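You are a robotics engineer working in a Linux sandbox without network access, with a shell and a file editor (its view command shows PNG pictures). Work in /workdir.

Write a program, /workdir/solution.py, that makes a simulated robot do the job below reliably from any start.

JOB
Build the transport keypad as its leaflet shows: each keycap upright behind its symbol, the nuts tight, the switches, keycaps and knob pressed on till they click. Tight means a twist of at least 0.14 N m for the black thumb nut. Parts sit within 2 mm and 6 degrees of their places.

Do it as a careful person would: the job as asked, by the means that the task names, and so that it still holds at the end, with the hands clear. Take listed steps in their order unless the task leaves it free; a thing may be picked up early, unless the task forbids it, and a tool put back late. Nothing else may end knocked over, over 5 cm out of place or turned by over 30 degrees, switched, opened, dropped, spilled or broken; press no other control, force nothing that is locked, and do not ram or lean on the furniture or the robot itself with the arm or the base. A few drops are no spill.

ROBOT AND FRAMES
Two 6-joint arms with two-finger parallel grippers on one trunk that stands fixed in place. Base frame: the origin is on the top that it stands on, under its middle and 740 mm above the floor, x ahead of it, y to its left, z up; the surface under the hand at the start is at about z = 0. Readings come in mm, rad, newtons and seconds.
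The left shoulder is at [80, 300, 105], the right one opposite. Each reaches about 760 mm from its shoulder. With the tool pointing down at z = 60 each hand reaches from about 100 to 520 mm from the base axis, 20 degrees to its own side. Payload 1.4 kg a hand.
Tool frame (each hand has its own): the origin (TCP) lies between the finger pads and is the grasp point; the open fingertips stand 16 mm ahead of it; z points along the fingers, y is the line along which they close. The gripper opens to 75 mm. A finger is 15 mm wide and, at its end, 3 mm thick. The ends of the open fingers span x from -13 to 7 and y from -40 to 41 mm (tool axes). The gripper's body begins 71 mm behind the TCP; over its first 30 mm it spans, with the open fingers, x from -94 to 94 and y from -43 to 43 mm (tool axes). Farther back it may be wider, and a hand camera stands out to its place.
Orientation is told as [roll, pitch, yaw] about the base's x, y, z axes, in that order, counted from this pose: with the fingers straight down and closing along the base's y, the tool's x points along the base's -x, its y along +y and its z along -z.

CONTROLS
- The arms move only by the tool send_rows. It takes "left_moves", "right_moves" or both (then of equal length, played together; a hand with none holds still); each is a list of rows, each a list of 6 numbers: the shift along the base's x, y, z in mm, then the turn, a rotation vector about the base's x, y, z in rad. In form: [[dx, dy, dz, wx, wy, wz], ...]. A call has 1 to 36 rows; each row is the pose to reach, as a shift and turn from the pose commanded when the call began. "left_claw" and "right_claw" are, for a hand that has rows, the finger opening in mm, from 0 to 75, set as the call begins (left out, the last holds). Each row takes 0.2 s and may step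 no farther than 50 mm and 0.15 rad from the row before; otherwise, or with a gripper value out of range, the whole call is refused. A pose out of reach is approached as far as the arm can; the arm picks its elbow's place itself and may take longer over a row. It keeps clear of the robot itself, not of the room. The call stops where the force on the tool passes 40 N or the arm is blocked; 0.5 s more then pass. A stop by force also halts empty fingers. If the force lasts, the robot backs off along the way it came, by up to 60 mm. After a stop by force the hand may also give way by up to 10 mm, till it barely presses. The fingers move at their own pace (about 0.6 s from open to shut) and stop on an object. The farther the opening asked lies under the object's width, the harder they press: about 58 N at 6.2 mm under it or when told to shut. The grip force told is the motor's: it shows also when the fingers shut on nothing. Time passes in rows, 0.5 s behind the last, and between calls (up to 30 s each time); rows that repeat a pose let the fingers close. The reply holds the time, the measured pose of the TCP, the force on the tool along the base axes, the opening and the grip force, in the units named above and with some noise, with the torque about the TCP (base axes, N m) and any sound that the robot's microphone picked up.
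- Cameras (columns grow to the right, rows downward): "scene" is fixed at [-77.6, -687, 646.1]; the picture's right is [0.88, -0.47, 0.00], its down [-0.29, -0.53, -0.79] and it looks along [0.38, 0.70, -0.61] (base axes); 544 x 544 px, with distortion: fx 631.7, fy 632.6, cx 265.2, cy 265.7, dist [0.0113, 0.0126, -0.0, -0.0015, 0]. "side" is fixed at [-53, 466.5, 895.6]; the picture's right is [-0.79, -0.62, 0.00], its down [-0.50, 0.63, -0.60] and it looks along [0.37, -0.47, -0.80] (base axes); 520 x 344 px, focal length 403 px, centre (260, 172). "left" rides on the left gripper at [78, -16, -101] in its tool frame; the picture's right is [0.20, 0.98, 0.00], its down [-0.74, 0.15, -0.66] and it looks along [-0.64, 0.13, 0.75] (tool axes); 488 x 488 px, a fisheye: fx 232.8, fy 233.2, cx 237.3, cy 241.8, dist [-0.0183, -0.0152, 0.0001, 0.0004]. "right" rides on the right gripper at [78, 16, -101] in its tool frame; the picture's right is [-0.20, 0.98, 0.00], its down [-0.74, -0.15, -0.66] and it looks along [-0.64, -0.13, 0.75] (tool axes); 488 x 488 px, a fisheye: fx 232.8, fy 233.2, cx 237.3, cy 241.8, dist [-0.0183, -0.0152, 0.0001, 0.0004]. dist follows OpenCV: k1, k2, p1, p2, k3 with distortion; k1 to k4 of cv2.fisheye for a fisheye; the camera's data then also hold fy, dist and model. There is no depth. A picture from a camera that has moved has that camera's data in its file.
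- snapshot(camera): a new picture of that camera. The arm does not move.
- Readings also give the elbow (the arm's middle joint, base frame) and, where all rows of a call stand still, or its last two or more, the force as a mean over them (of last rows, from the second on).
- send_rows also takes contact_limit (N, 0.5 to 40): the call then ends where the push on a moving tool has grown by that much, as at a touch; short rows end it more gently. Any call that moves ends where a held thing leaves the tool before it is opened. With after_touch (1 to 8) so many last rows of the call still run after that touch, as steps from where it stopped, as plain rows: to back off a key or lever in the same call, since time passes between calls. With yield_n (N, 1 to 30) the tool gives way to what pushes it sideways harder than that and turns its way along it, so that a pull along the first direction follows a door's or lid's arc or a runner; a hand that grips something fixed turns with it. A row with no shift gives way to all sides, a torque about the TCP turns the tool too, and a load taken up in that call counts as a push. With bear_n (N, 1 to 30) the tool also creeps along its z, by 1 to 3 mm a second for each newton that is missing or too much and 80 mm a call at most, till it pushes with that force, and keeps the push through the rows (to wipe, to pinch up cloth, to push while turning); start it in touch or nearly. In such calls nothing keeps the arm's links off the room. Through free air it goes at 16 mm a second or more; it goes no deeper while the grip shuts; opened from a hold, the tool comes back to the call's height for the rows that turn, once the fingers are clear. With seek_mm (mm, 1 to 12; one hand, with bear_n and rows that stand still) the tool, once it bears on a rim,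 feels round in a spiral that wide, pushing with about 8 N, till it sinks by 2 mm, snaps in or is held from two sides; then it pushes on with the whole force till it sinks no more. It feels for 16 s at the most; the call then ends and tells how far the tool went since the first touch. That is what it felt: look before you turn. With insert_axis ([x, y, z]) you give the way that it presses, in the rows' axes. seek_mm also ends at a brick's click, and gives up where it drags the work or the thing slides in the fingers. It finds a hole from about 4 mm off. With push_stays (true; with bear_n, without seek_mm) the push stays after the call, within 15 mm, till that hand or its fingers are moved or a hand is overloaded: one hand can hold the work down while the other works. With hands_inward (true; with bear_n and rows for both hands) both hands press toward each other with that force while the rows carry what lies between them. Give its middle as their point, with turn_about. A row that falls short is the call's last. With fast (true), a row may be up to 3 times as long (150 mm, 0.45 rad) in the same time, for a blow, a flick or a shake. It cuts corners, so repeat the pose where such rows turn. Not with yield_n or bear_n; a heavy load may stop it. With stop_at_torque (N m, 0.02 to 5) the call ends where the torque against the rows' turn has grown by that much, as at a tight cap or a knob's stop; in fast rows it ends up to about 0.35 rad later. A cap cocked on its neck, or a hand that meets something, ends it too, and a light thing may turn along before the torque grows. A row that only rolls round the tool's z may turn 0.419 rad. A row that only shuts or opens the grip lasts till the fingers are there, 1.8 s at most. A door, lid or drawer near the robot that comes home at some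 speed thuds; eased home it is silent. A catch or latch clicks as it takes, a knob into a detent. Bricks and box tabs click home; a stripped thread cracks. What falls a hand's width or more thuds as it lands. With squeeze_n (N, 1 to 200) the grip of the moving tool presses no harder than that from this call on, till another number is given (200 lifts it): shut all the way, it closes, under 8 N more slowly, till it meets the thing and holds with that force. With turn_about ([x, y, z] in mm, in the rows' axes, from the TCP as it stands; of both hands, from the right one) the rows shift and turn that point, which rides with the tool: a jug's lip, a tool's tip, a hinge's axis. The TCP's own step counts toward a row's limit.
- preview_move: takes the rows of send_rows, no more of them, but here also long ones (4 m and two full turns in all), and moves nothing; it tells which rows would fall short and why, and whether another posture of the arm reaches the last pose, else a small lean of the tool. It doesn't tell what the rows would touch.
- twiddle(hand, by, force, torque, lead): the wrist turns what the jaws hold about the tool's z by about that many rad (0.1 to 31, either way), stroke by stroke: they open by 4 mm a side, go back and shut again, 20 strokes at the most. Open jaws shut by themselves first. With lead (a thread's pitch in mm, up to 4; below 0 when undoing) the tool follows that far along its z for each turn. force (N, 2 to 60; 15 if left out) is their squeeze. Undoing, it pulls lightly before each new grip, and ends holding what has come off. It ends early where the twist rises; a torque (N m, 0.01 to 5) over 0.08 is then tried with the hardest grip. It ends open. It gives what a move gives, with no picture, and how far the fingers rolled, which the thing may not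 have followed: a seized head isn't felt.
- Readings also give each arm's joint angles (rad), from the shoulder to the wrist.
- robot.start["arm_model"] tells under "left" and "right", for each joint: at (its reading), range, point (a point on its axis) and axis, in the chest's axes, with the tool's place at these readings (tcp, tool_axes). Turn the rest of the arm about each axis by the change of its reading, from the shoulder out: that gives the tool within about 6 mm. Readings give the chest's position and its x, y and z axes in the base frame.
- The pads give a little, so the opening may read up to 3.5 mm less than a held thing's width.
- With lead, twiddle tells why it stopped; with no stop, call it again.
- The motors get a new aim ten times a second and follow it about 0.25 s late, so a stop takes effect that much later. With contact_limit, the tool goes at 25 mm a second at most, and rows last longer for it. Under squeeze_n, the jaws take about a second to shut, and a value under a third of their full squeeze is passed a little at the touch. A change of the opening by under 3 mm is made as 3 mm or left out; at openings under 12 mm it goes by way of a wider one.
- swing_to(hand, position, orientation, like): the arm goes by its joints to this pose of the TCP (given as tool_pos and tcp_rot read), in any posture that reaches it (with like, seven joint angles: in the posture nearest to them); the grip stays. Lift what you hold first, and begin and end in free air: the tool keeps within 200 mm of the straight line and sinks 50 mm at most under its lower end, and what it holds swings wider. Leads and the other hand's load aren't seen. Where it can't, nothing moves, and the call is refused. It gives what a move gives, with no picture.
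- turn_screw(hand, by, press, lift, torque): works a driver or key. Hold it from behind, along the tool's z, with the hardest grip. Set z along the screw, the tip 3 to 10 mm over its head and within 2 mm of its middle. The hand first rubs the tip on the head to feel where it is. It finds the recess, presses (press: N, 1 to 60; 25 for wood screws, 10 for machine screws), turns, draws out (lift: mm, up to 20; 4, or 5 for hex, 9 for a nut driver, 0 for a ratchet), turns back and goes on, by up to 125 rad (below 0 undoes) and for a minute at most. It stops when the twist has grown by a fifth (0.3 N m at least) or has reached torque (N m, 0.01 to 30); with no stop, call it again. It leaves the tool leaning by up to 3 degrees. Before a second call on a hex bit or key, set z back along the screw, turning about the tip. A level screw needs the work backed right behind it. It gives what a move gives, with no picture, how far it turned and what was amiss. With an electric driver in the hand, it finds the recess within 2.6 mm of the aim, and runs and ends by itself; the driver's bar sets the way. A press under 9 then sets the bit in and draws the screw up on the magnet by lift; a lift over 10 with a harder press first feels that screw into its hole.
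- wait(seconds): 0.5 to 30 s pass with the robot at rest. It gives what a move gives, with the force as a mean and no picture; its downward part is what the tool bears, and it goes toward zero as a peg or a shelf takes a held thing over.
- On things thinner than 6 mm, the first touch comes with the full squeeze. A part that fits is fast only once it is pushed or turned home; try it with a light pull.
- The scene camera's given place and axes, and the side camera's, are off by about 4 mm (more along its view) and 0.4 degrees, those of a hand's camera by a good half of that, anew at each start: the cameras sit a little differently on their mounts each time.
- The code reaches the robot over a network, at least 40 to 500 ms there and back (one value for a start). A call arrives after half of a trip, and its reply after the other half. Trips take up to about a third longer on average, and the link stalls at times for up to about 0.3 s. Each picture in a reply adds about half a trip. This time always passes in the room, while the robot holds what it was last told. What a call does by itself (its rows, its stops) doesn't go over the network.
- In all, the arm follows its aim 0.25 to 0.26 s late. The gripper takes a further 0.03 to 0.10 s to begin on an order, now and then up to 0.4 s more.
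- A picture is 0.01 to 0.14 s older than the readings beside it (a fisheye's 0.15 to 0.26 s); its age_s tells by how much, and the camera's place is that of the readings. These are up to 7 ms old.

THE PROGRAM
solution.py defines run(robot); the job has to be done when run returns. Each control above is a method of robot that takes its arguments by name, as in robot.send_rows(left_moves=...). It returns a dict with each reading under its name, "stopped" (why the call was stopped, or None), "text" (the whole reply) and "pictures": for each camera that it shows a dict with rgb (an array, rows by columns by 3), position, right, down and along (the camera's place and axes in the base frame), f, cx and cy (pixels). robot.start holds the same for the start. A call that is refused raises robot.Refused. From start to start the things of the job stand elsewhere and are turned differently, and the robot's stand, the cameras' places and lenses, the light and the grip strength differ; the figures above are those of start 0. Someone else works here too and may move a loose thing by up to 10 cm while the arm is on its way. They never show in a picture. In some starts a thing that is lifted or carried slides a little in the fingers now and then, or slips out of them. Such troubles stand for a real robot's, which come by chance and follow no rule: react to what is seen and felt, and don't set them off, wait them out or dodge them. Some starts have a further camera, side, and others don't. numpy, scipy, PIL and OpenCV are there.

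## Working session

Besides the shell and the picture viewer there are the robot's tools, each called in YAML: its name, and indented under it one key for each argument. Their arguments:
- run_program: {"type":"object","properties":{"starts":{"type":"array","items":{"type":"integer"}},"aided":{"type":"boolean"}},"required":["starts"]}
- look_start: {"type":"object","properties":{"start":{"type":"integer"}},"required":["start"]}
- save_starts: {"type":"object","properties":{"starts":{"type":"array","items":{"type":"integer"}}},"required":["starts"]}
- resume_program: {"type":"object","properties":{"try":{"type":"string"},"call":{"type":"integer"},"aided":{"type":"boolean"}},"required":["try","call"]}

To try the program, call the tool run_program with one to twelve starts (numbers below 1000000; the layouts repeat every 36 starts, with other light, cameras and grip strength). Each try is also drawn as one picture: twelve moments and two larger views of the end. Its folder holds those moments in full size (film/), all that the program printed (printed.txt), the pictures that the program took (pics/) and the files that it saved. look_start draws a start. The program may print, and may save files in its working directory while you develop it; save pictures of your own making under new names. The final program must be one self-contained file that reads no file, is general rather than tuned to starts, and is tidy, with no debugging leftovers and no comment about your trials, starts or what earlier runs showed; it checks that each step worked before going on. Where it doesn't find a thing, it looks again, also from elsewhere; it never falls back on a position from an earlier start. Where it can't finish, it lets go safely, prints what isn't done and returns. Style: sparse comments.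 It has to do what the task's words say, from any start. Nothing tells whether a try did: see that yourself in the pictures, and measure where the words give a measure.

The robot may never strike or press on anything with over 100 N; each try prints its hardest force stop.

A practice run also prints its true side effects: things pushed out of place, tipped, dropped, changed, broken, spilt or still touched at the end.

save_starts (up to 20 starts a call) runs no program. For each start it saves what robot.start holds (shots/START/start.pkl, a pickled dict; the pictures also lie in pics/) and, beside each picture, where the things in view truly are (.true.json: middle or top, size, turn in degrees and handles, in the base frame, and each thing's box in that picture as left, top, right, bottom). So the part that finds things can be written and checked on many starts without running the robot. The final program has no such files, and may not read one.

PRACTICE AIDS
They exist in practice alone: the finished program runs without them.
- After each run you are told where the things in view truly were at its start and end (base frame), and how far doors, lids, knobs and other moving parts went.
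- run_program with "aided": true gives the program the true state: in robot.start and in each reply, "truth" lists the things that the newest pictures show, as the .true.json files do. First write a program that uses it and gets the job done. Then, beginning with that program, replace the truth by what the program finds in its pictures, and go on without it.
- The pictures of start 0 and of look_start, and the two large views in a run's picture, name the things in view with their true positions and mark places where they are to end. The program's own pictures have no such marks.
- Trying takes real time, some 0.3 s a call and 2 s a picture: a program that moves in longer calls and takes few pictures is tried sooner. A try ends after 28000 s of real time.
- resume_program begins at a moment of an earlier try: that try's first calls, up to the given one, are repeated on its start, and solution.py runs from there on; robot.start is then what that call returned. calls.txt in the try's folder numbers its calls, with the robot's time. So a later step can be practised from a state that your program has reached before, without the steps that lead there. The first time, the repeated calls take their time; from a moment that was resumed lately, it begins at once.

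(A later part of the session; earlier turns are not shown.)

View /workdir/v/a.png

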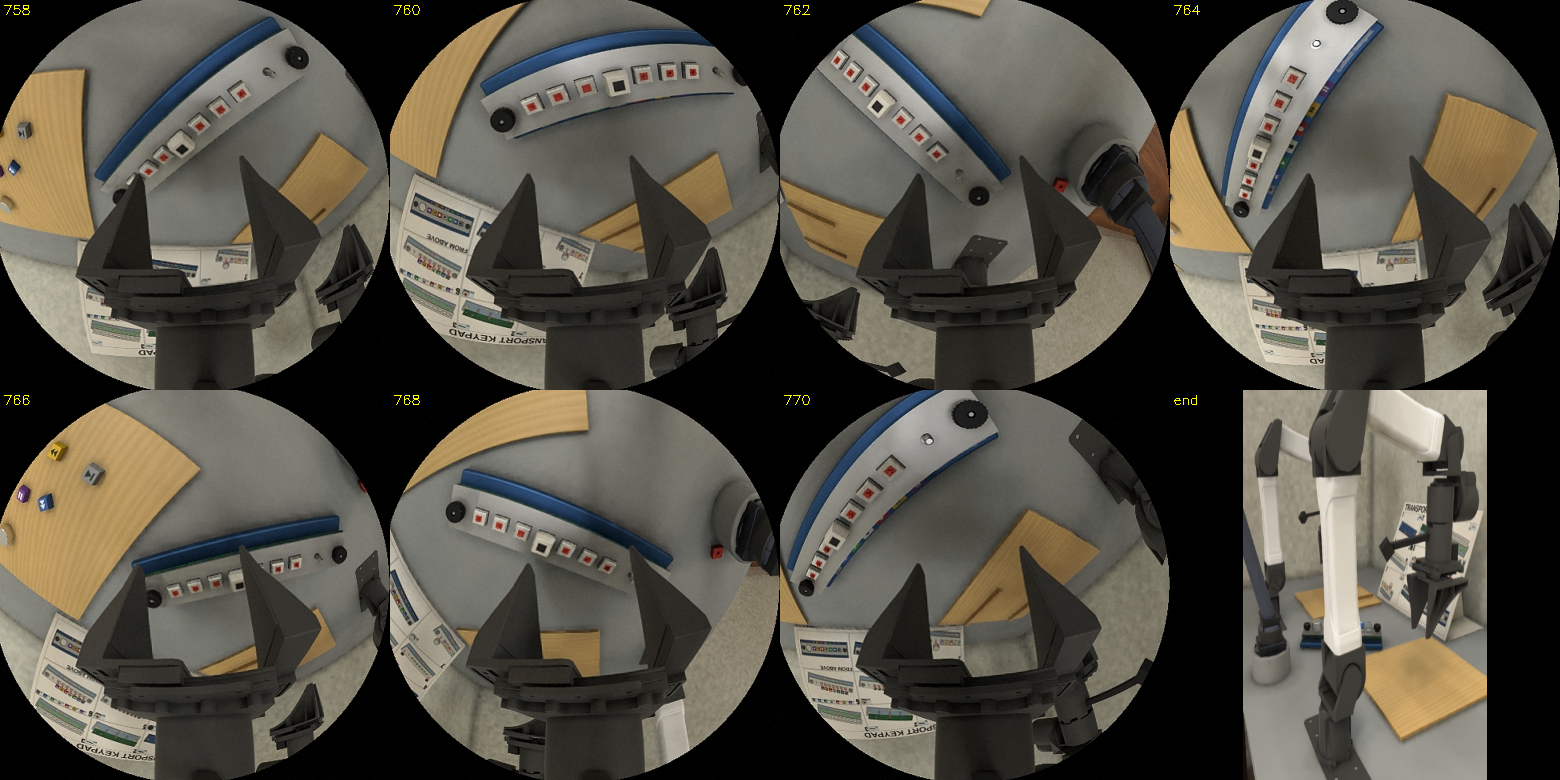

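```bash
cd /workdir; ls; wc -l src/*.py lib.py; cat build.py dev_full.py rig.py
```

```text
__pycache__
ba.py
build.py
cam0.py
dev.py
dev_drop.py
dev_full.py
dev_slip.py
endv.py
ev.py
fake.py
ins.py
k0.py
kin.py
lay0.py
ld.py
lib.py
mont.py
o1.txt
o2.txt
pics
rig.py
rp.py
runs
shots
show.py
solution.py
src
st.sh
start0
sub.py
t1.py
t10.py
t11.py
t12.py
t13.py
t14.py
t15.py
t16.pkl
t16.py
t17.py
t18.py
t19.py
t2.py
t20.py
t21.py
t22.py
t23.py
t24.py
t25.py
t26.py
t27.py
t28.py
t29.py
t3.pkl
t3.py
t30.py
t31.py
t32.py
t33.py
t34.py
t35.py
t36.py
t37.py
t38.py
t39.py
t4.py
t40.py
t41.py
t42.py
t43.py
t44.pkl
t44.py
t45.pkl
t45.py
t46.pkl
t46.py
t47.py
t48.py
t49.py
t5.py
t50.py
t51.py
t52.py
t53.py
t6.py
t7.py
t8.py
t9.py
test_a.py
test_b.py
test_c.py
v
viz.py
zk.py
   104 src/a_geo.py
     4 src/a_zdev.py
    41 src/b_kin.py
   243 src/c_cam.py
    96 src/d_parts.py
   166 src/e_map.py
   167 src/f_arm.py
   247 src/g_see.py
   299 src/h_plan.py
   375 src/i_job.py
  1742 lib.py
  3484 total
import glob,sys
src=''.join(open(f).read() for f in sorted(glob.glob('/workdir/src/*.py')))
open('/workdir/lib.py','w').write(src)
import sys; sys.path.insert(0,'/workdir')
from rig import *
def body(job):
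    try: job.build()
    except (Stuck,Setback) as e: say('STUCK',e);print('STUCK',e)
    else: say('BUILT');print('BUILT')
    job.leave()
def run(robot): dev(robot,body)
# development harness: logging, overlays, checkpoints
import os
os.environ['OMP_NUM_THREADS']=os.environ['OPENBLAS_NUM_THREADS']='1'
import sys,pickle,time,traceback;sys.path.insert(0,'/workdir')
import lib
from lib import *
cv2.setNumThreads(1)
D6=np.array([1,1,1,1/DEG,1/DEG,1/DEG])
np.set_printoptions(precision=2,suppress=True,linewidth=220)
class Tap:
    limit=2700;over=False
    def __init__(s,robot): s.r=robot;s.start=robot.start;s.n=0;s.Refused=robot.Refused;s.log=[('start',{},robot.start)];s.f=open('out.txt','w');s.t=0
    def __getattr__(s,k):
        def call(**kw):
            if s.t>s.limit and not s.over: s.over=True;raise Stuck('dev time limit')
            r=getattr(s.r,k)(**kw);s.n+=1;s.log.append((k,kw,{a:b for a,b in r.items() if a!='pictures'}));s.t=r.get('time',s.t);return r
        return call
    def say(s,*a): print('[%d t%.0f]'%(s.n,s.t),*['%.2f'%x if isinstance(x,float) else x*D6 if isinstance(x,np.ndarray) and x.shape==(6,) else x for x in a],file=s.f,flush=True)
TAP=None
def say(*a): TAP.say(*a)
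def extra(r): return [l for l in r['text'].split('\n') if not l.startswith(('left_','right_','time','chest','right joints','left joints','stops so far'))]
def hook():
    fit=View.fit;init=View.__init__;see=View.see
    def init2(s,arm,things,pic=None):
        init(s,arm,things,pic);s.drawn=[];s.n=TAP.n
        s.rec=dict(n=s.n,q=arm.q.copy(),play=arm.play.copy(),width=arm.width,name=arm.name,read=arm.read,drawn=s.drawn,pic={k:v for k,v in s.pic.__dict__.items() if k not in('rgb','gradient','ids')},lens=arm.lens,C=s.camera,cast=arm.cast,all=[],held=arm.held and arm.held.kind)
        b=cv2.imencode('.png',s.pic.rgb.astype(np.uint8))[1].tobytes();f=open('pngs.bin','ab' if VIEWS else 'wb');s.rec['at']=(f.tell(),len(b));f.write(b);f.close();VIEWS.append(s.rec)
    def fit2(s,th):
        t0=time.process_time();H,f=fit(s,th);Z=inv(s.camera)@th.pose
        if sys._getframe(1).f_code.co_name=='trial': return H,f
        say('  fit',th.kind,'%.2f %d s%d'%(f.score,f.count,f.surprise),untwist(inv(Z)@f.T),'sd',np.sqrt(np.diag(H@s.arm.belief.P@H.T))[:3],'%.2fs'%(time.process_time()-t0))
        s.drawn.append((th.kind,f.T,f.score,f.count));s.rec.update(lens=s.arm.lens,C=s.camera,cast=s.arm.cast,all=[(t.kind,inv(s.camera)@t.pose) for t in s.things if t.known])
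        return H,f
    View.fit=fit2;View.__init__=init2
    lib.note=lambda *a:say('#',*a)
def tap(robot):
    global TAP
    TAP=Tap(robot)
    take=Arm.take
    def take2(s,r):
        take(s,r);P=s.pose;k,kw,_=TAP.log[-1]
        o={a.split('_')[-1]:round(b,1) for a,b in kw.items() if 'moves' not in a};n=len(kw.get(s.name+'_moves',[]))
        say(s.name[0],n,o or '',P[:3,3].round(1),'y%.1f t%.1f'%(yaw_of(P@se3(DOWN,(0,0,0)))/DEG,tilt_of(P)/DEG),'F',np.round(r.get(s.name+'_mean force',r[s.name+'_force']),1),'Tz',r[s.name+'_ft_torque'][2],'w',s.width,r[s.name+'_grip_force'],*extra(r));return r
    Arm.take=take2;hook()
    lib.print=lambda *a:say('!!',*a)
    for name in('pick','set_down','fit_on','find','screw','set_base','move_to','inspect','tip_over'):
        def wrap_(f,name=name):
            def g(s,*a,**k):
                say('==',name,*[getattr(x,'kind',getattr(x,'name',untwist(x) if isinstance(x,np.ndarray) else str(x).replace('np.int64',''))) for x in a],'cpu%.0f'%time.process_time());return f(s,*a,**k)
            return g
        setattr(Job,name,wrap_(getattr(Job,name)))
    return TAP
VIEWS=[]
def finish(job=None):
    if job:
        for t in job.things: say('END',t.kind,untwist(t.pose) if t.known else None,getattr(t,'done',''))
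    say('cpu%.0f'%time.process_time())
    pickle.dump(VIEWS,open('views.pkl','wb'))
    pickle.dump(TAP.log,open('calls.pkl','wb'))
def save(name,job):
    for a in job.arms: a.robot=None
    pickle.dump(job,open(name+'.pkl','wb'));say('CHECKPOINT',name)
    for a in job.arms: a.robot=TAP
def load(path):
    job=pickle.load(open(path,'rb'))
    for a in job.arms: a.robot=TAP
    return job
def dev(robot,body):
    robot=tap(robot);job=None
    try: job=Job(robot);body(job)
    except Exception: say('CRASH',traceback.format_exc());print(traceback.format_exc()[-300:])
    finally: finish(job)
```

```bash
cd /workdir; sed -n 1,620p src/i_job.py
```

```text
# ---------------------------------------------------------------- the job

TWIST = 0.14 + 0.05 + 0.04  # tight, the wrist's own friction and a margin, in N m


class Job(Bench):
    def __init__(self, robot):
        super().__init__(robot)
        self.working = None

    def park(self, arm):
        self.travel(arm, from_stance(arm.name, np.array([0, 260, 190, 0, 0, 0])))

    def travel(self, arm, goal, **options):
        if self.working not in (None, arm):
            self.park(self.working)
        self.working = arm
        path = self.route(arm, goal)
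        if not arm.send(path + path[-1:] * 2, **options):
            raise Setback('the way was blocked')
        arm.trim()

    def visit(self, point, roll=0., arms=None):
        """A near view of a point."""
        (cost, goal), arm = min(((self.vantage(arm, np.asarray(point, float), roll), arm) for arm in arms or self.arms),
                                key=lambda o: o[0][0] - 0.5 * (o[1] is self.working))
        if np.isinf(cost):
            raise Setback('no view of the place')
        self.travel(arm, goal, claw=75)
        return View(arm, self.things)

    def look(self, arm, *wanted):
        """Measure the wanted things along with the nearest large one."""
        view = View(arm, self.things)
        others = [t for t in (*self.trays, self.base) if t.T is not None and t not in wanted]
        others.sort(key=lambda t: norm((t.pose - arm.pose)[:2, 3]))
        if not any(t.large and t is not arm.held for t in wanted):
            view.see(others[0])
        return view, [view.see(t) for t in wanted]

    def scan(self, view, parts):
        """Check what is known in a view, and look for those of parts that are missing."""
        for thing in self.things:
            if thing.known and thing.large and view.covers(thing) and not view.see(thing) and thing in self.trays:
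                was, thing.T = thing.T, None
                view.find_large(thing, TRAY_TOP, LYING, 0.7)
                if thing.T is None:
                    thing.put(was, np.array(LYING) / 3)
        for part in parts:
            if part.T is None and part.large:
                view.find_large(part, *LARGE[part.kind])
            elif part.T is not None and not part.parent and view.covers(part):
                view.confirm(part)
        if any(part.T is None and not part.large for part in parts):
            view.find_small(self.small, parts, self.ground)

    def survey(self):
        for arm, tray in zip(self.arms, self.trays):
            View(arm, self.things, Picture(arm.reply['pictures'][arm.name])).fit_fingers()
            side = np.sign(FEET[arm.name][1])
            for swing in (max(side * arm.q[0], 0.15), -0.3, -0.95):
                arm.move(from_stance(arm.name, np.array([side * swing, 260, 210, 0, 0, 0])), hold=2)
                view = View(arm, self.things)
                arm.cast = colour_cast(view.pic)
                if tray.T is None:
                    view.find_large(tray, TRAY_TOP, LYING, 0.7)
                self.scan(view, [self.base] * (tray.T is not None))
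            arm.move(from_stance(arm.name, np.array([0, 260, 190, 0, 0, 0])))
        if any(tray.T is None for tray in self.trays):
            raise Stuck('the trays are not to be seen')
        kits = [self.board, self.plate, *self.switches], [*self.nuts, *self.caps, self.knob]
        for arm, tray, kit in list(zip(self.arms, self.trays, kits))[::-1]:
            for x, y, roll in ((60, 55, 0), (60, -55, -0.6), (-70, -50, -0.9), (-70, 50, 0.9)):
                self.scan(self.visit(apply(tray.T, (x, y, TRAY_TOP)), roll, [arm]), kit)
        for part in (self.board, self.base):
            for x, roll in ((-40, 0.5), (40, -0.5)):
                if part.T is not None:
                    self.scan(self.visit(apply(part.T, (x, 0, 10)), roll), [part, self.plate])

    def find(self, part):
        """Search round where a part was last, then all over the work place."""
        points = [apply(t.T, (x, y, TRAY_TOP)) for t in self.trays for x in (-80, 70) for y in (-75, 75)]
        middle = np.mean(points, 0)
        points += [middle + (x, y, 0) for x in (-130, 0, 110) for y in (-70, 70)]
        near = part.last if part.last is not None else self.trays[part not in self.switches and not part.large].T[:3, 3]
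        points.sort(key=lambda p: norm(p - near))
        points = [near + (x, y, 0) for x, y in ((0, 0), (70, 0), (-60, 0), (0, 90), (0, -90))] + points
        for k, point in enumerate(points):
            with contextlib.suppress(Setback):
                self.scan(self.visit((*point[:2], 12), 0.6 * (k % 3 - 1)), [p for p in (self.base, *self.parts) if not p.done])
            if part.T is not None:
                return
        raise Stuck(f'the {part.kind} is not to be found')

    def pick(self, arm, part, grip):
        width, planned, grips = part.widths[grip[1]], part.pose, part.grips
        self.travel(arm, up(planned @ part.grips[grip], RISE), claw=width + SPARE)
        view, _ = self.look(arm)
        if not view.confirm(part):
            raise Setback(f'the {part.kind} is not where it was')
        change = untwist(inv(planned) @ part.pose)
        if norm(change[:3]) > 8 or norm(change[3:]) > 0.15 or part.grips is not grips:
            raise Setback(f'the {part.kind} lies otherwise than thought')
        arm.move(up(part.pose @ part.grips[grip], 8), step=10, hold=2)
        self.look(arm, part)
        goal = part.pose @ part.grips[grip]
        arm.settle(goal, 1.2 if part.large else 0.8, 0.7 if part.large else 0.5, tries=8)
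        across, high = arm.miss(goal)
        if across > 3 or high > 2.5:
            raise Setback('something is in the way of the fingers')
        arm.stay(6, claw=0, squeeze_n=part.squeeze)
        note('grip', part.kind, arm.width - width, untwist(inv(goal) @ arm.pose))
        if not -3.5 < arm.width - width < 0.9:
            arm.stay(3, claw=width + SPARE)
            part.lose()
            raise Setback(f'the {part.kind} is not held right')
        part.origin = part.pose
        arm.hold(part, inv(part.grips[grip] @ twist(untwist(inv(goal) @ arm.pose) * (1, 0, 1, 0, 1, 0))))
        if part.large:
            arm.move(up(goal, RISE), step=10)
            arm.settle(up(goal, RISE), 5, 2.5)

    def release(self, arm, T, spread, parent=None, play=NUDGED):
        """Let go of the held part, now at T on parent, and back off to see it."""
        part = arm.held
        arm.ease()
        arm.held, arm.clicked = None, False
        part.put(T, spread, parent, play)
        arm.stay(4, claw=min(arm.width + SPARE, 75))
        arm.move(up(arm.pose, RISE), step=15, hold=2)

    def set_down(self, arm, place):
        part, arm.clicked = arm.held, False
        self.travel(arm, up(place, 20) @ inv(part.T))
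        self.look(arm, part)
        if abs(arm.lower(place @ inv(part.T), 5, 2)) > 6 and place is not part.origin:
            raise Setback('the place is not free')
        self.release(arm, place, np.array(LARGE[part.kind][1] if part.large else LYING) / 3)
        if not self.look(arm, part)[1][0]:
            part.lose()
            raise Setback(f'the {part.kind} did not stay')

    def put_back(self):
        for arm in self.arms:
            if arm.held:
                self.set_down(arm, arm.held.origin)

    def move_to(self, part, place):
        cost, arm, grip, spin = self.best_grip(part, self.placing, place) if place is not None else [np.inf] * 4
        if np.isinf(cost):
            raise Setback(f'no way to move the {part.kind}')
        self.pick(arm, part, grip)
        self.set_down(arm, place @ spin)

    def tip_over(self, part):
        """Bring a fallen part one side nearer to upright: take it leaning one way and let go leaning the other."""
        place = self.turning_place(part)
        cost, arm, grip, spin = self.best_grip(part, self.tipping, place) if place is not None else [np.inf] * 4
        if np.isinf(cost):
            return self.move_to(part, place)
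        self.pick(arm, part, grip)
        place, arm.clicked = place @ part.onward @ spin, False
        self.travel(arm, up(place, 20) @ inv(part.T))
        self.look(arm)
        arm.lower(place @ inv(part.T), 5, 2)
        self.release(arm, place, LYING)
        part.lose()
        self.find(part)

    def set_base(self, base):
        """Put the base where both hands reach it."""
        for part in (self.board, self.plate):
            if part.T is None:
                with contextlib.suppress(Stuck):
                    self.find(part)
        self.move_to(base, self.base_place())

    def fetch(self, part):
        """Take a part in a grip that suits its seat, righted and by way of a stopover if need be; gives the hand and the turn."""
        for _ in range(7):
            if part.onward is not None:
                self.tip_over(part)
                continue
            cost, arm, grip, spin = self.best_grip(part, self.seating, self.base.pose)
            if np.isfinite(cost):
                self.pick(arm, part, grip)
                return arm, spin
            if part is self.board:
                self.set_base(self.base)
            else:
                self.move_to(part, None if part.large else self.stopover(part))
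        raise Setback(f'no hand can bring the {part.kind}')

    def check_base(self, arm, *wanted):
        """Measure the base and things on or over it."""
        self.base.loosen(SHOVED)
        view, seen = self.look(arm, *dict.fromkeys([self.base, *wanted]))
        if not seen[0]:
            self.base.lose()
            raise Setback('the base is not where it was')
        return seen[-1]

    def aim_up(self, arm, part, seat):
        """Bring the held part over its seat, measuring both; gives the tool's pose with the part seated."""
        over = lambda aside: part.home.pose @ at(0, aside, part.hover) @ seat @ inv(part.T)
        asides = [y for y in (32, -32) if part.large and np.isfinite(self.strain(arm, over(y)[None]))][:1]
        for aside in (*asides, 0, 0, 0):
            self.travel(arm, over(aside))
            part.loosen(part.play / 20)
            self.check_base(arm, part.home, part)
            if arm.miss(over(0))[0] < 4:
                break
        return part.home.pose @ seat @ inv(part.T)

    def insert(self, arm, part, seat):
        """Feel for the seat, each time where it is likeliest after the misses so far."""
        steps = np.linspace(-2.4, 2.4, 17)
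        shifts = np.stack(np.meshgrid(steps, steps), -1).reshape(-1, 2)
        odds, pushes, arm.clicked = (1 + ((shifts / (0.9, 0.6)) ** 2).sum(1)) ** -1.5, 0, False
        for attempt in range(9):
            if attempt % 3 == 0:
                goal = self.aim_up(arm, part, seat)
            axes = rz(yaw_of(goal))[:2, :2]
            height = arm.lower(at(*axes @ shifts[odds.argmax()]) @ goal, part.entry + 2.5, 0.8 if part.large else 0.5, 115 * part.large)
            tried = (arm.pose - goal)[:2, 3] @ axes
            note('lowered', part.kind, height, tried, shifts[odds.argmax()], arm.clicked)
            if (arm.clicked or height < part.sunk) and (not part.forces or arm.push(part.forces)):
                note('in', part.kind, attempt, untwist(inv(goal) @ arm.pose))
                return arm.miss(goal)[1]
            odds *= 1 - 0.8 * np.exp(-(norm(shifts - tried) / 0.8) ** 4)
            arm.ease(6)
            pushes += height < part.sunk
            if pushes > 2:
                break
        raise Setback(f'the {part.kind} does not go on')

    def fit_on(self, part):
        arm, spin = self.fetch(part)
        seat = part.seat @ spin
        height = self.insert(arm, part, seat)
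        if part.kind == 'nut':
            self.release(arm, up(seat, height), (.2, .2, 1.5, .005, .005, .001), part.home, (0, 0, 1, 0, 0, 0))
        else:
            spread = (.4, .4, .2, .002, .002, .003) if part.large else (.2, .2, 1, .005, .005, .02)
            self.release(arm, seat, spread, part.home, np.array(spread) / 3)
        if part is self.plate:
            part.shape = plate_shape((55, 52, 35))
        seen = self.check_base(arm, part.home, part)
        note('seated', part.kind, seen, untwist(inv(seat) @ part.T))
        if not seen and not part.forces:
            part.lose()
            raise Setback(f'the {part.kind} is not on its seat')

    def screw(self, nut):
        """Run a nut down its stud stroke by stroke, till it lies on the plate and takes the twist."""
        arm = min(self.arms, key=lambda a: self.seating(a, nut, self.base.pose).min() - 0.3 * (a is self.working))
        tool = lambda yaw, z=0.: down(*apply(nut.pose, (0, 0, nut.grips[0, 0, 2, 3] + z)), yaw)
        yaws = np.arctan2(*(nut.pose[:3, 3] - FEET[arm.name])[1::-1]) + np.arange(-16, 17) * 0.135
        runs = ndimage.label(np.isfinite(self.strain(arm, tool(yaws), RISE)))[0]
        if not runs.any():
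            raise Stuck('the nut is out of reach')
        yaws = yaws[runs == np.bincount(runs)[1:].argmax() + 1][::-1]
        self.travel(arm, tool(yaws[0], RISE), claw=nut.widths[0] + SPARE)
        width, slipping = nut.widths[0], 0
        for _ in range(int(26 * np.pi / (np.ptp(yaws) + 0.1)) + 5):
            self.check_base(arm, self.plate, nut)
            height = nut.T[2, 3] - PLATE_TOP
            arm.settle(tool(yaws[0]), 1, 1.2)
            arm.stay(3, claw=0, squeeze_n=200)
            held, reached, tight = abs(arm.width - width) < 2, 0, False
            if held:
                arm.steer(tool(yaws[0], -2))
                reached, tight = self.stroke(arm, tool(yaws, -2), 2 if height < 2.2 else len(yaws))
                note('stroke', tight, reached, len(yaws), 'h', height, arm.miss(tool(0))[1], 'T', arm.torque, untwist(self.base.pose))
                arm.ease()
            arm.stay(3, claw=width + SPARE)
            self.base.loosen(NUDGED)
            nut.loosen((0, 0, .5, 0, 0, 0))
            if not held:
                raise Setback('the nut is not held right')
            slipping += (height < 1.8) * (yaws[0] - yaws[reached])
            if tight and height < 3 or slipping > 25:
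                arm.move(up(arm.pose, RISE), step=15, hold=2)
                self.check_base(arm, self.plate, nut)
                note('tight', nut.T[2, 3] - PLATE_TOP)
                return
            arm.send([arm.as_read(tool(yaw)) for yaw in (*yaws[reached::-2], yaws[0], yaws[0])], fast=True)
        raise Stuck('the nut does not get tight')

    def stroke(self, arm, poses, rows):
        """Turn a nut through poses, so many rows at a time; gives how far it got and whether it is tight."""
        width, path = arm.width, [arm.as_read(T) for T in poses]
        for first in range(1, len(path), rows):
            done = arm.send(path[first:first + rows])
            torque, reached = arm.torque, min(first + rows, len(path)) - 1
            if torque > TWIST - 0.03 and arm.stay() and torque + arm.torque > 2 * TWIST:
                return reached, True
            if not done or arm.width < width - 2:
                return reached, False
        return len(path) - 1, False

    def persist(self, step, part):
        """Try a step again and again, finding anew what has gone."""
        for _ in range(8):
            try:
                self.put_back()
                for thing in (self.base, part):
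                    if thing.T is None:
                        self.find(thing)
                return step(part)
            except Setback as trouble:
                print(f'{trouble}; trying again')
                with contextlib.suppress(Setback):
                    self.working.ease(15)
        raise Stuck(f'the {part.kind} could not be fitted')

    def mount(self, part):
        if part.parent is not part.home:
            self.fit_on(part)
        if part.kind == 'nut':
            self.screw(part)
        part.done = True

    def effort(self, part):
        return self.best_grip(part, self.seating, self.base.pose)[0] if part.T is not None and part.onward is None else np.inf

    def inspect(self):
        """The parts that can't be seen at their seats."""
        doubtful = [*self.nuts, *self.caps, self.knob]
        for x, roll in ((-70, 0.6), (70, -0.6), (-90, -0.6), (90, 0.6), (0, 0)):
            if doubtful:
                with contextlib.suppress(Setback):
                    view = self.visit(apply(self.base.T, (x, 0, STUD_TOP)), roll)
                    view.see(self.base)
                    view.see(self.plate)
                    doubtful = [p for p in doubtful if not (view.covers(p) and view.see(p) and view.unlike(p, p.pose) < 0.5)]
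                    note('doubtful', [p.kind for p in doubtful])
        return doubtful

    def assemble(self):
        for group in ([self.board], [self.plate], self.nuts, self.switches, self.caps, [self.knob]):
            while any(not part.done for part in group):
                self.persist(self.mount, min((part for part in group if not part.done), key=self.effort))

    def build(self):
        self.survey()
        self.persist(self.set_base, self.base)
        self.assemble()
        for part in self.inspect():
            part.lose()
            part.done = False
        self.assemble()

    def leave(self):
        """Let go of what is held, low over where it came from, and take the hands away."""
        with contextlib.suppress(Setback):
            self.put_back()
        for arm in self.arms:
            with contextlib.suppress(Setback):
                if arm.held:
                    self.release(arm, arm.held.pose, LYING)
                if arm is self.working:
                    self.park(arm)


def run(robot):
    job = Job(robot)
    try:
        job.build()
    except (Stuck, Setback, robot.Refused) as trouble:
        print(f'Stopped: {trouble}. Not done:', ', '.join(part.kind for part in job.parts if not part.done))
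    else:
        print('The keypad is built.')
    job.leave()
```

```bash
cd /workdir; cat src/a_geo.py src/a_zdev.py src/b_kin.py src/c_cam.py
```

```text
"""Builds the transport keypad: circuit board, switch plate, nuts, switches, keycaps, knob."""
import contextlib
import copy
import itertools
from functools import cached_property

import cv2
import numpy as np
from numpy.linalg import inv
from scipy import ndimage
from scipy.spatial.transform import Rotation

# ---------------------------------------------------------------- geometry

DOWN = np.diag([-1., 1., -1.])
DEG = np.pi / 180


def rx(a):
    c, s = np.cos(a), np.sin(a)
    return np.array([[1, 0, 0], [0, c, -s], [0, s, c]])


def ry(a):
    c, s = np.cos(a), np.sin(a)
    return np.array([[c, 0, s], [0, 1, 0], [-s, 0, c]])


def rz(a):
    c, s = np.cos(a), np.sin(a)
    return np.array([[c, -s, 0], [s, c, 0], [0, 0, 1]])


def se3(R, p):
    T = np.eye(4)
    T[:3, :3], T[:3, 3] = R, p
    return T


def at(x=0., y=0., z=0., yaw=0.):
    """An upright pose; arrays give a stack of them."""
    T = np.zeros(np.broadcast(x, y, z, yaw).shape + (4, 4)) + np.eye(4)
    T[..., 0, 0] = T[..., 1, 1] = np.cos(yaw)
    T[..., 0, 1], T[..., 1, 0] = -np.sin(yaw), np.sin(yaw)
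    T[..., 0, 3], T[..., 1, 3], T[..., 2, 3] = x, y, z
    return T


def down(x=0., y=0., z=0., yaw=0.):
    return at(x, y, z, yaw) @ se3(DOWN, (0, 0, 0))


def up(T, height):
    return at(z=height) @ T


def apply(T, P):
    P = np.asarray(P, float)
    return P @ np.swapaxes(T[..., :3, :3], -1, -2) + (T[..., None, :3, 3] if P.ndim > 1 else T[..., :3, 3])


def turn(w):
    return Rotation.from_rotvec(np.array(w, float)).as_matrix()


def rotvec(R):
    return Rotation.from_matrix(R).as_rotvec()


def twist(v):
    return se3(turn(v[3:6]), v[:3])


def untwist(T):
    return np.r_[T[:3, 3], rotvec(T[:3, :3])]


def yaw_of(T):
    return np.arctan2(T[..., 1, 0], T[..., 0, 0])


def tilt_of(T):
    return np.arccos(np.clip(abs(T[..., 2, 2]), 0, 1))


def wrap(a, period=2 * np.pi):
    return (a + period / 2) % period - period / 2


def norm(v):
    return np.linalg.norm(v, axis=-1)


def unit(v):
    return v / (norm(v)[..., None] + 1e-12)


def carry(T):
    """Takes a small motion given in the axes T is placed in to T's own axes."""
    R, A = T[:3, :3].T, np.zeros((6, 6))
    A[:3, :3] = A[3:, 3:] = R
    A[:3, 3:] = R @ np.cross(np.eye(3), T[:3, 3]).T
    return A



def note(*words):
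    pass

# ---------------------------------------------------------------- arm kinematics

FEET = {'left': np.array([60., 300., 105.]), 'right': np.array([60., -300., 105.])}
UPPER, FORE, CRANK = 264., np.hypot(245, 60), np.arctan2(60, 245)
WRIST = np.array([-44, 0, -166.25])
AXES = (2, 1, 1, 1, 0, 2)
LOW = np.array([-1.9, -1.45, 0.42, -1.48, -1.4, -1.98])
HIGH = np.array([1.9, 1.95, 3.0, 1.48, 1.4, 1.98])
STIFFNESS = np.array([80, 80, 80, 10, 10, 10]) * 1000.


def forward(foot, q):
    """The frames of the six joints and of the tool."""
    frames = [foot @ at(yaw=q[0])]
    for R, p in ((ry(q[1]), (20, 0, 0)), (ry(q[2] - np.pi / 2), (0, 0, UPPER)), (ry(q[3] - np.pi / 2), (245, 0, 60)),
                 (rx(q[4]), (0, 0, -74)), (rz(q[5]), (0, 0, 0)), (DOWN, WRIST)):
        frames.append(frames[-1] @ se3(R, p))
    return frames


def inverse(hand, T):
    """Joint angles for tool poses; one out of reach gives angles beyond the limits."""
    x, y, z = np.moveaxis(apply(T, WRIST) - FEET[hand], -1, 0)
    swing = np.arctan2(y, x)
    M = at(yaw=-swing)[..., :3, :3] @ T[..., :3, :3] @ DOWN
    pitch, lean, roll = np.arctan2(M[..., 0, 2], M[..., 2, 2]), np.arcsin(-M[..., 1, 2]), np.arctan2(M[..., 1, 0], M[..., 1, 1])
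    out, high = np.hypot(x, y) + 74 * np.sin(pitch) - 20, z + 74 * np.cos(pitch)
    span = np.hypot(out, high)
    bend = np.arccos(np.clip((UPPER ** 2 + FORE ** 2 - span ** 2) / (2 * UPPER * FORE), -1, 1))
    lift = np.arctan2(out, high) - np.arccos(np.clip((UPPER ** 2 + span ** 2 - FORE ** 2) / (2 * UPPER * span), -1, 1))
    elbow = np.pi - bend + CRANK
    return np.stack([swing, lift, elbow, pitch + np.pi - lift - elbow, lean, roll], -1)


def loaded(hand, T, force):
    """The pose to aim at so that the soft joints push straight down with force at T."""
    foot, q = at(*FEET[hand]), inverse(hand, T)
    moments = [np.cross((T - F)[:3, 3], (0, 0, -force)) @ F[:3, a] for F, a in zip(forward(foot, q), AXES)]
    return forward(foot, q + moments / STIFFNESS)[-1]

# ---------------------------------------------------------------- cameras and shapes

class Picture:
    def __init__(self, data):
        self.rgb = np.asarray(data['rgb'])[..., :3].astype(np.float32)
        self.f = np.array([data['f'], data.get('fy', data['f'])])
        self.c = np.array([data['cx'], data['cy']])
        self.model, self.k = data.get('model'), data.get('dist')
        u, _, vt = np.linalg.svd(np.array([data['right'], data['down'], data['along']]).T)
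        self.T = se3(u @ vt, data['position'])

    def pixel(self, P):
        P = np.asarray(P, float)
        if self.model == 'fisheye':
            r = np.hypot(P[..., 0], P[..., 1]) + 1e-9
            t = np.arctan2(r, P[..., 2])
            return P[..., :2] * (t * self.bulge(t) / r)[..., None] * self.f + self.c
        m = P[..., :2] / np.maximum(P[..., 2:], 1e-3)
        if self.model:
            k1, k2, p1, p2, k3 = self.k
            x, y = m[..., 0], m[..., 1]
            s = np.minimum(x * x + y * y, 2)
            g = 1 + s * (k1 + s * (k2 + s * k3))
            m = np.stack([x * g + 2 * p1 * x * y + p2 * (s + 2 * x * x),
                          y * g + p1 * (s + 2 * y * y) + 2 * p2 * x * y], -1)
        return m * self.f + self.c

    def bulge(self, t):
        s, k = np.minimum(t * t, 2.5), self.k
        return 1 + s * (k[0] + s * (k[1] + s * (k[2] + s * k[3])))

    def ray(self, uv):
        m = (np.asarray(uv, float) - self.c) / self.f
        if self.model != 'fisheye':
            v = np.concatenate([m, np.ones_like(m[..., :1])], -1)
            for _ in range(3):
                v[..., :2] += (uv - self.pixel(v)) / self.f
            return unit(v)
        t = d = norm(m) + 1e-9
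        for _ in range(6):
            t = d / self.bulge(t)
        return np.concatenate([m * (np.sin(t) / d)[..., None], np.cos(t)[..., None]], -1)

    def inside(self, uv, margin=3):
        h, w = self.rgb.shape[:2]
        ok = (uv > margin).all(-1) & (uv < np.array([w, h]) - 1 - margin).all(-1)
        if self.model == 'fisheye':
            ok &= norm(uv - self.c) < RIM - margin
        return ok

    @cached_property
    def gradient(self):
        soft = cv2.GaussianBlur(self.rgb, (0, 0), 0.7)
        level = cv2.GaussianBlur(self.rgb, (0, 0), 4) + 30
        return [cv2.Sobel(soft, -1, 1 - a, a, scale=1 / 8) / level for a in (0, 1)]

    def sample(self, uv, image=None):
        uv = np.ascontiguousarray(uv, np.float32)
        return cv2.remap(self.rgb if image is None else image, uv[..., 0], uv[..., 1], cv2.INTER_LINEAR)


RIM = 244
ANY = (np.nan,) * 3
HIDDEN = (-1., -1., -1.)


def rect(w, d, x=0., y=0., cut=0.):
    a, b = w / 2, d / 2
    if not cut:
        return np.array([(a, -b), (a, b), (-a, b), (-a, -b)]) + (x, y)
    return np.array([(a - cut, -b), (a, cut - b), (a, b - cut), (a - cut, b),
                     (cut - a, b), (-a, b - cut), (-a, cut - b), (cut - a, -b)]) + (x, y)


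def disc(d, x=0., y=0., n=16):
    a = np.arange(n) * 2 * np.pi / n
    return np.stack([np.cos(a), np.sin(a)], 1) * d / (1 + np.cos(np.pi / n)) + (x, y)


class Solid:
    """A convex body through stacked outlines [(outline, z), ...]."""

    def __init__(self, colour, *rings, side=None, crease=False, weight=1.):
        V = np.array([np.c_[o, np.broadcast_to(z, len(o))] for o, z in rings], float)
        m, n = V.shape[:2]
        nxt, i = np.roll(V, -1, 1), np.arange(n)
        N = unit(np.cross(nxt[:-1] + nxt[1:] - V[:-1] - V[1:], V[1:] + nxt[1:] - V[:-1] - nxt[:-1])).reshape(-1, 3)
        self.N = np.vstack([N, (0, 0, -1), (0, 0, 1)])
        self.d = (self.N @ V.reshape(-1, 3).T).max(1)
        band = [np.full(n, len(N))] + [k * n + i for k in range(m - 1)] + [np.full(n, len(N) + 1)]
        self.A = np.vstack([V.reshape(-1, 3), V[:-1].reshape(-1, 3)])
        self.B = np.vstack([nxt.reshape(-1, 3), V[1:].reshape(-1, 3)])
        self.F = np.vstack([np.c_[band[k], band[k + 1]] for k in range(m)]
                           + [np.c_[np.roll(b, 1), b] for b in band[1:-1]])
        self.crease = crease & (self.F[:, 1] == len(N) + 1)
        self.colour, self.weight = np.array(colour), weight
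        self.colours = self.lit()
        if side is not None:
            self.colours[:-1] = side
        self.centre = V.reshape(-1, 3).mean(0)
        self.radius = norm(V - self.centre).max() + 1e-3

    def lit(self):
        return self.colour * (0.5 + 0.5 * np.clip(self.N[:, 2:], 0, 1))

    def moved(self, T):
        s = copy.copy(self)
        s.A, s.B, s.centre, s.N = apply(T, s.A), apply(T, s.B), apply(T, s.centre), s.N @ T[:3, :3].T
        s.d, s.colours = s.d + s.N @ T[:3, 3], s.lit()
        return s


def prism(colour, outline, z0, z1, **kw):
    return Solid(colour, (outline, z0), (outline, z1), **kw)


def decal(colour, outline, z, **kw):
    return prism(colour, outline, z, z + 0.03, side=colour, **kw)


def cast(scene, rays, ground=ANY):
    """Distance, colour and scene index of what each camera ray meets first."""
    far = np.full(len(rays), np.inf)
    colour = np.tile(np.array(ground, float), (len(rays), 1))
    owner = np.full(len(rays), -1)
    for index, (shape, T) in enumerate(scene):
        eye, D = inv(T)[:3, 3], rays @ T[:3, :3]
        for s in shape:
            c = s.centre - eye
            k = np.nonzero(c @ c - np.maximum(D @ c, 0) ** 2 < s.radius ** 2)[0]
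            if not len(k):
                continue
            slope = D[k] @ s.N.T
            t = (s.d - s.N @ eye) / np.where(abs(slope) < 1e-9, 1e-9, slope)
            enter = np.where(slope <= -1e-9, t, -np.inf)
            face, t0 = enter.argmax(1), enter.max(1)
            hit = (t0 <= np.where(slope > -1e-9, t, np.inf).min(1)) & (t0 > 0) & (t0 < far[k])
            k = k[hit]
            far[k], colour[k], owner[k] = t0[hit], s.colours[face[hit]], index
    return far, colour, owner


def contour(pic, shape, T, others=(), ground=ANY, step=2.5):
    """Visible edge points of a shape: place, picture normal, expected colour step, weight."""
    eye = inv(T)[:3, 3]
    A, B, W, ids = [], [], [], []
    for n, s in enumerate(shape):
        front = (s.N @ eye > s.d)[s.F]
        k = np.nonzero((front[:, 0] != front[:, 1]) | (s.crease & front[:, 1]))[0] if s.weight else []
        A.append(s.A[k]), B.append(s.B[k]), W.append(np.full(len(k), s.weight)), ids.append(np.c_[[n] * len(k), k])
    A, B, W, ids = np.vstack(A), np.vstack(B), np.concatenate(W), np.vstack(ids)
    length = np.minimum(norm(pic.pixel(apply(T, A)) - pic.pixel(apply(T, B))), 500)
    count = np.where(length > 0.7, np.maximum(np.round(length / step), 1), 0).astype(int)
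    e = np.repeat(np.arange(len(A)), count)
    t = (np.arange(len(e)) - np.repeat(np.cumsum(count) - count, count) + 0.5) / count[e]
    P = A[e] + (B - A)[e] * t[:, None]
    Pc = apply(T, P)
    uv = pic.pixel(Pc)
    along = unit(pic.pixel(apply(T, P + 0.1 * unit(B - A)[e])) - uv)
    normal = along[:, ::-1] * (1, -1)
    k = np.nonzero(pic.inside(uv) & (Pc[:, 2] > 0))[0]
    rays = np.vstack([unit(Pc[k]), pic.ray(uv[k] + 0.8 * normal[k]), pic.ray(uv[k] - 0.8 * normal[k])])
    far, colour, _ = cast([(shape, T), *others], rays, ground)
    colour = colour.reshape(3, -1, 3)
    jump = np.log((colour[1] + 20) / (colour[2] + 20))
    seen = (far[:len(k)] > norm(Pc[k]) - 0.5) & ~(colour[1:, :, 0] < 0).any(0) & ~(norm(jump) < 0.15)
    jump = unit(jump - 0.5 * jump.mean(1, keepdims=True))
    k = k[seen]
    weight = (W * np.minimum(length / np.maximum(count, 1) / step, 1))[e]
    pic.ids = np.c_[ids[e], t][k]
    return P[k], normal[k], jump[seen], weight[k]


def find_edges(pic, uv, normal, jump, reach):
    """Offset along each normal to the best matching edge, and that edge's strength."""
    s = np.arange(-reach - 1.5, reach + 1.51, 0.5)
    line = uv[:, None] + normal[:, None] * s[:, None]
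    along = (normal[:, ::-1] * (1, -1))[:, None]
    profile = (pic.sample(line) + pic.sample(line + 0.8 * along) + pic.sample(line - 0.8 * along)) / 3
    profile /= profile.mean(1, keepdims=True) + 30
    g = profile[:, 4:] - profile[:, :-4] + 0.6 * (profile[:, 3:-1] - profile[:, 1:-3])
    s = s[2:-2]
    g = np.where(np.isnan(jump[:, :1]), norm(g), np.einsum('nsc,nc->ns', g, jump))
    peak = (g[:, 1:-1] >= g[:, :-2]) & (g[:, 1:-1] > g[:, 2:]) & pic.inside(line[:, 3:-3], 2)
    merit = np.where(peak, np.sqrt(np.clip(g[:, 1:-1], 0, 1)) * np.exp(-0.7 * (s[1:-1] / reach) ** 2), 0)
    j, i = merit.argmax(1) + 1, np.arange(len(uv))
    a, b, c = g[i, j - 1], g[i, j], g[i, j + 1]
    offset = s[j] + 0.25 * np.clip((a - c) / np.minimum(a - 2 * b + c, -1e-6), -1, 1)
    return offset, np.where(merit.max(1) > 0, b, 0)


def search(pic, shape, T, span, others=(), ground=ANY, grain=1.3):
    """Slides a shape by up to span in its own plane; gives the best match of its edges and the pose there."""
    P, normal, jump, w = contour(pic, shape, T, others, ground)
    if len(P) < 10:
        return 0., T
    k = slice(None, None, len(P) // 120 + 1)
    P, normal, jump, w = P[k], normal[k], jump[k], w[k]
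    uv = pic.pixel(apply(T, P))
    slope = np.stack([pic.pixel(apply(T, P + a)) - uv for a in np.eye(3)[:2]])
    steps = np.minimum(np.ceil(span * np.median(norm(slope), 1) / grain), 25).astype(int)
    grid = np.stack(np.meshgrid(*[np.linspace(-span, span, 2 * n + 1) for n in steps]), -1).reshape(-1, 2)
    U = uv + np.tensordot(grid, slope, 1)
    g = sum(pic.sample(U, pic.gradient[a]) * normal[:, a, None].astype(np.float32) for a in (0, 1))
    match, unknown = np.einsum('mnc,nc->mn', g, jump.astype(np.float32)), np.isnan(jump[:, 0])
    match[:, unknown] = 0.7 * norm(g[:, unknown])
    score = np.tanh(match / 0.05) @ w / w.sum() * (1 - 0.08 * (norm(grid) / span) ** 2)
    return score.max(), T @ at(*grid[score.argmax()])


class Fit:
    """Pose T of a shape in a camera's frame, pulled onto the picture's edges.

    slack is the prior spread of the pose about its first guess, in the shape's axes, as six sigmas or a covariance."""

    def __init__(self, pic, shape, T, slack, others=(), ground=ANY, reach=(6, 3, 2), start=None):
        prior = np.linalg.inv(covariance(slack))
        self.T, self.score, self.count = T if start is None else start, 0., 0.
        for r in reach:
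            P, normal, jump, w = contour(pic, shape, self.T, others, ground)
            if len(P) < 6:
                self.score = self.count = 0.
                return
            uv = pic.pixel(apply(self.T, P))
            offset, strength = find_edges(pic, uv, normal, jump, r)
            goal = (uv * normal).sum(1) + offset
            trust = w * np.clip((strength - 0.06) / 0.25, 0, 1)
            for scale in np.geomspace(r, max(r / 4, 0.5), 4):
                Pc = apply(self.T, P)
                uv = pic.pixel(Pc)
                miss = goal - (uv * normal).sum(1)
                G = np.stack([((pic.pixel(Pc + 0.01 * a) - uv) * normal).sum(1) / 0.01 for a in self.T[:3, :3].T], 1)
                J = np.c_[G, np.cross(P, G)]
                k = trust / (1 + (miss / scale) ** 2) ** 2 / 0.6 ** 2
                self.info = J.T @ (J * k[:, None])
                move = np.linalg.solve(self.info + prior, J.T @ (k * miss) - prior @ untwist(inv(T) @ self.T))
                self.T = self.T @ twist(move)
        self.pull = (self.info + prior) @ untwist(inv(T) @ self.T)
        self.count = (trust * np.exp(-0.5 * (miss / 0.8) ** 2)).sum()
        self.score = self.count / w.sum()
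        self.detail = P, normal, goal, trust, miss, pic.ids
```

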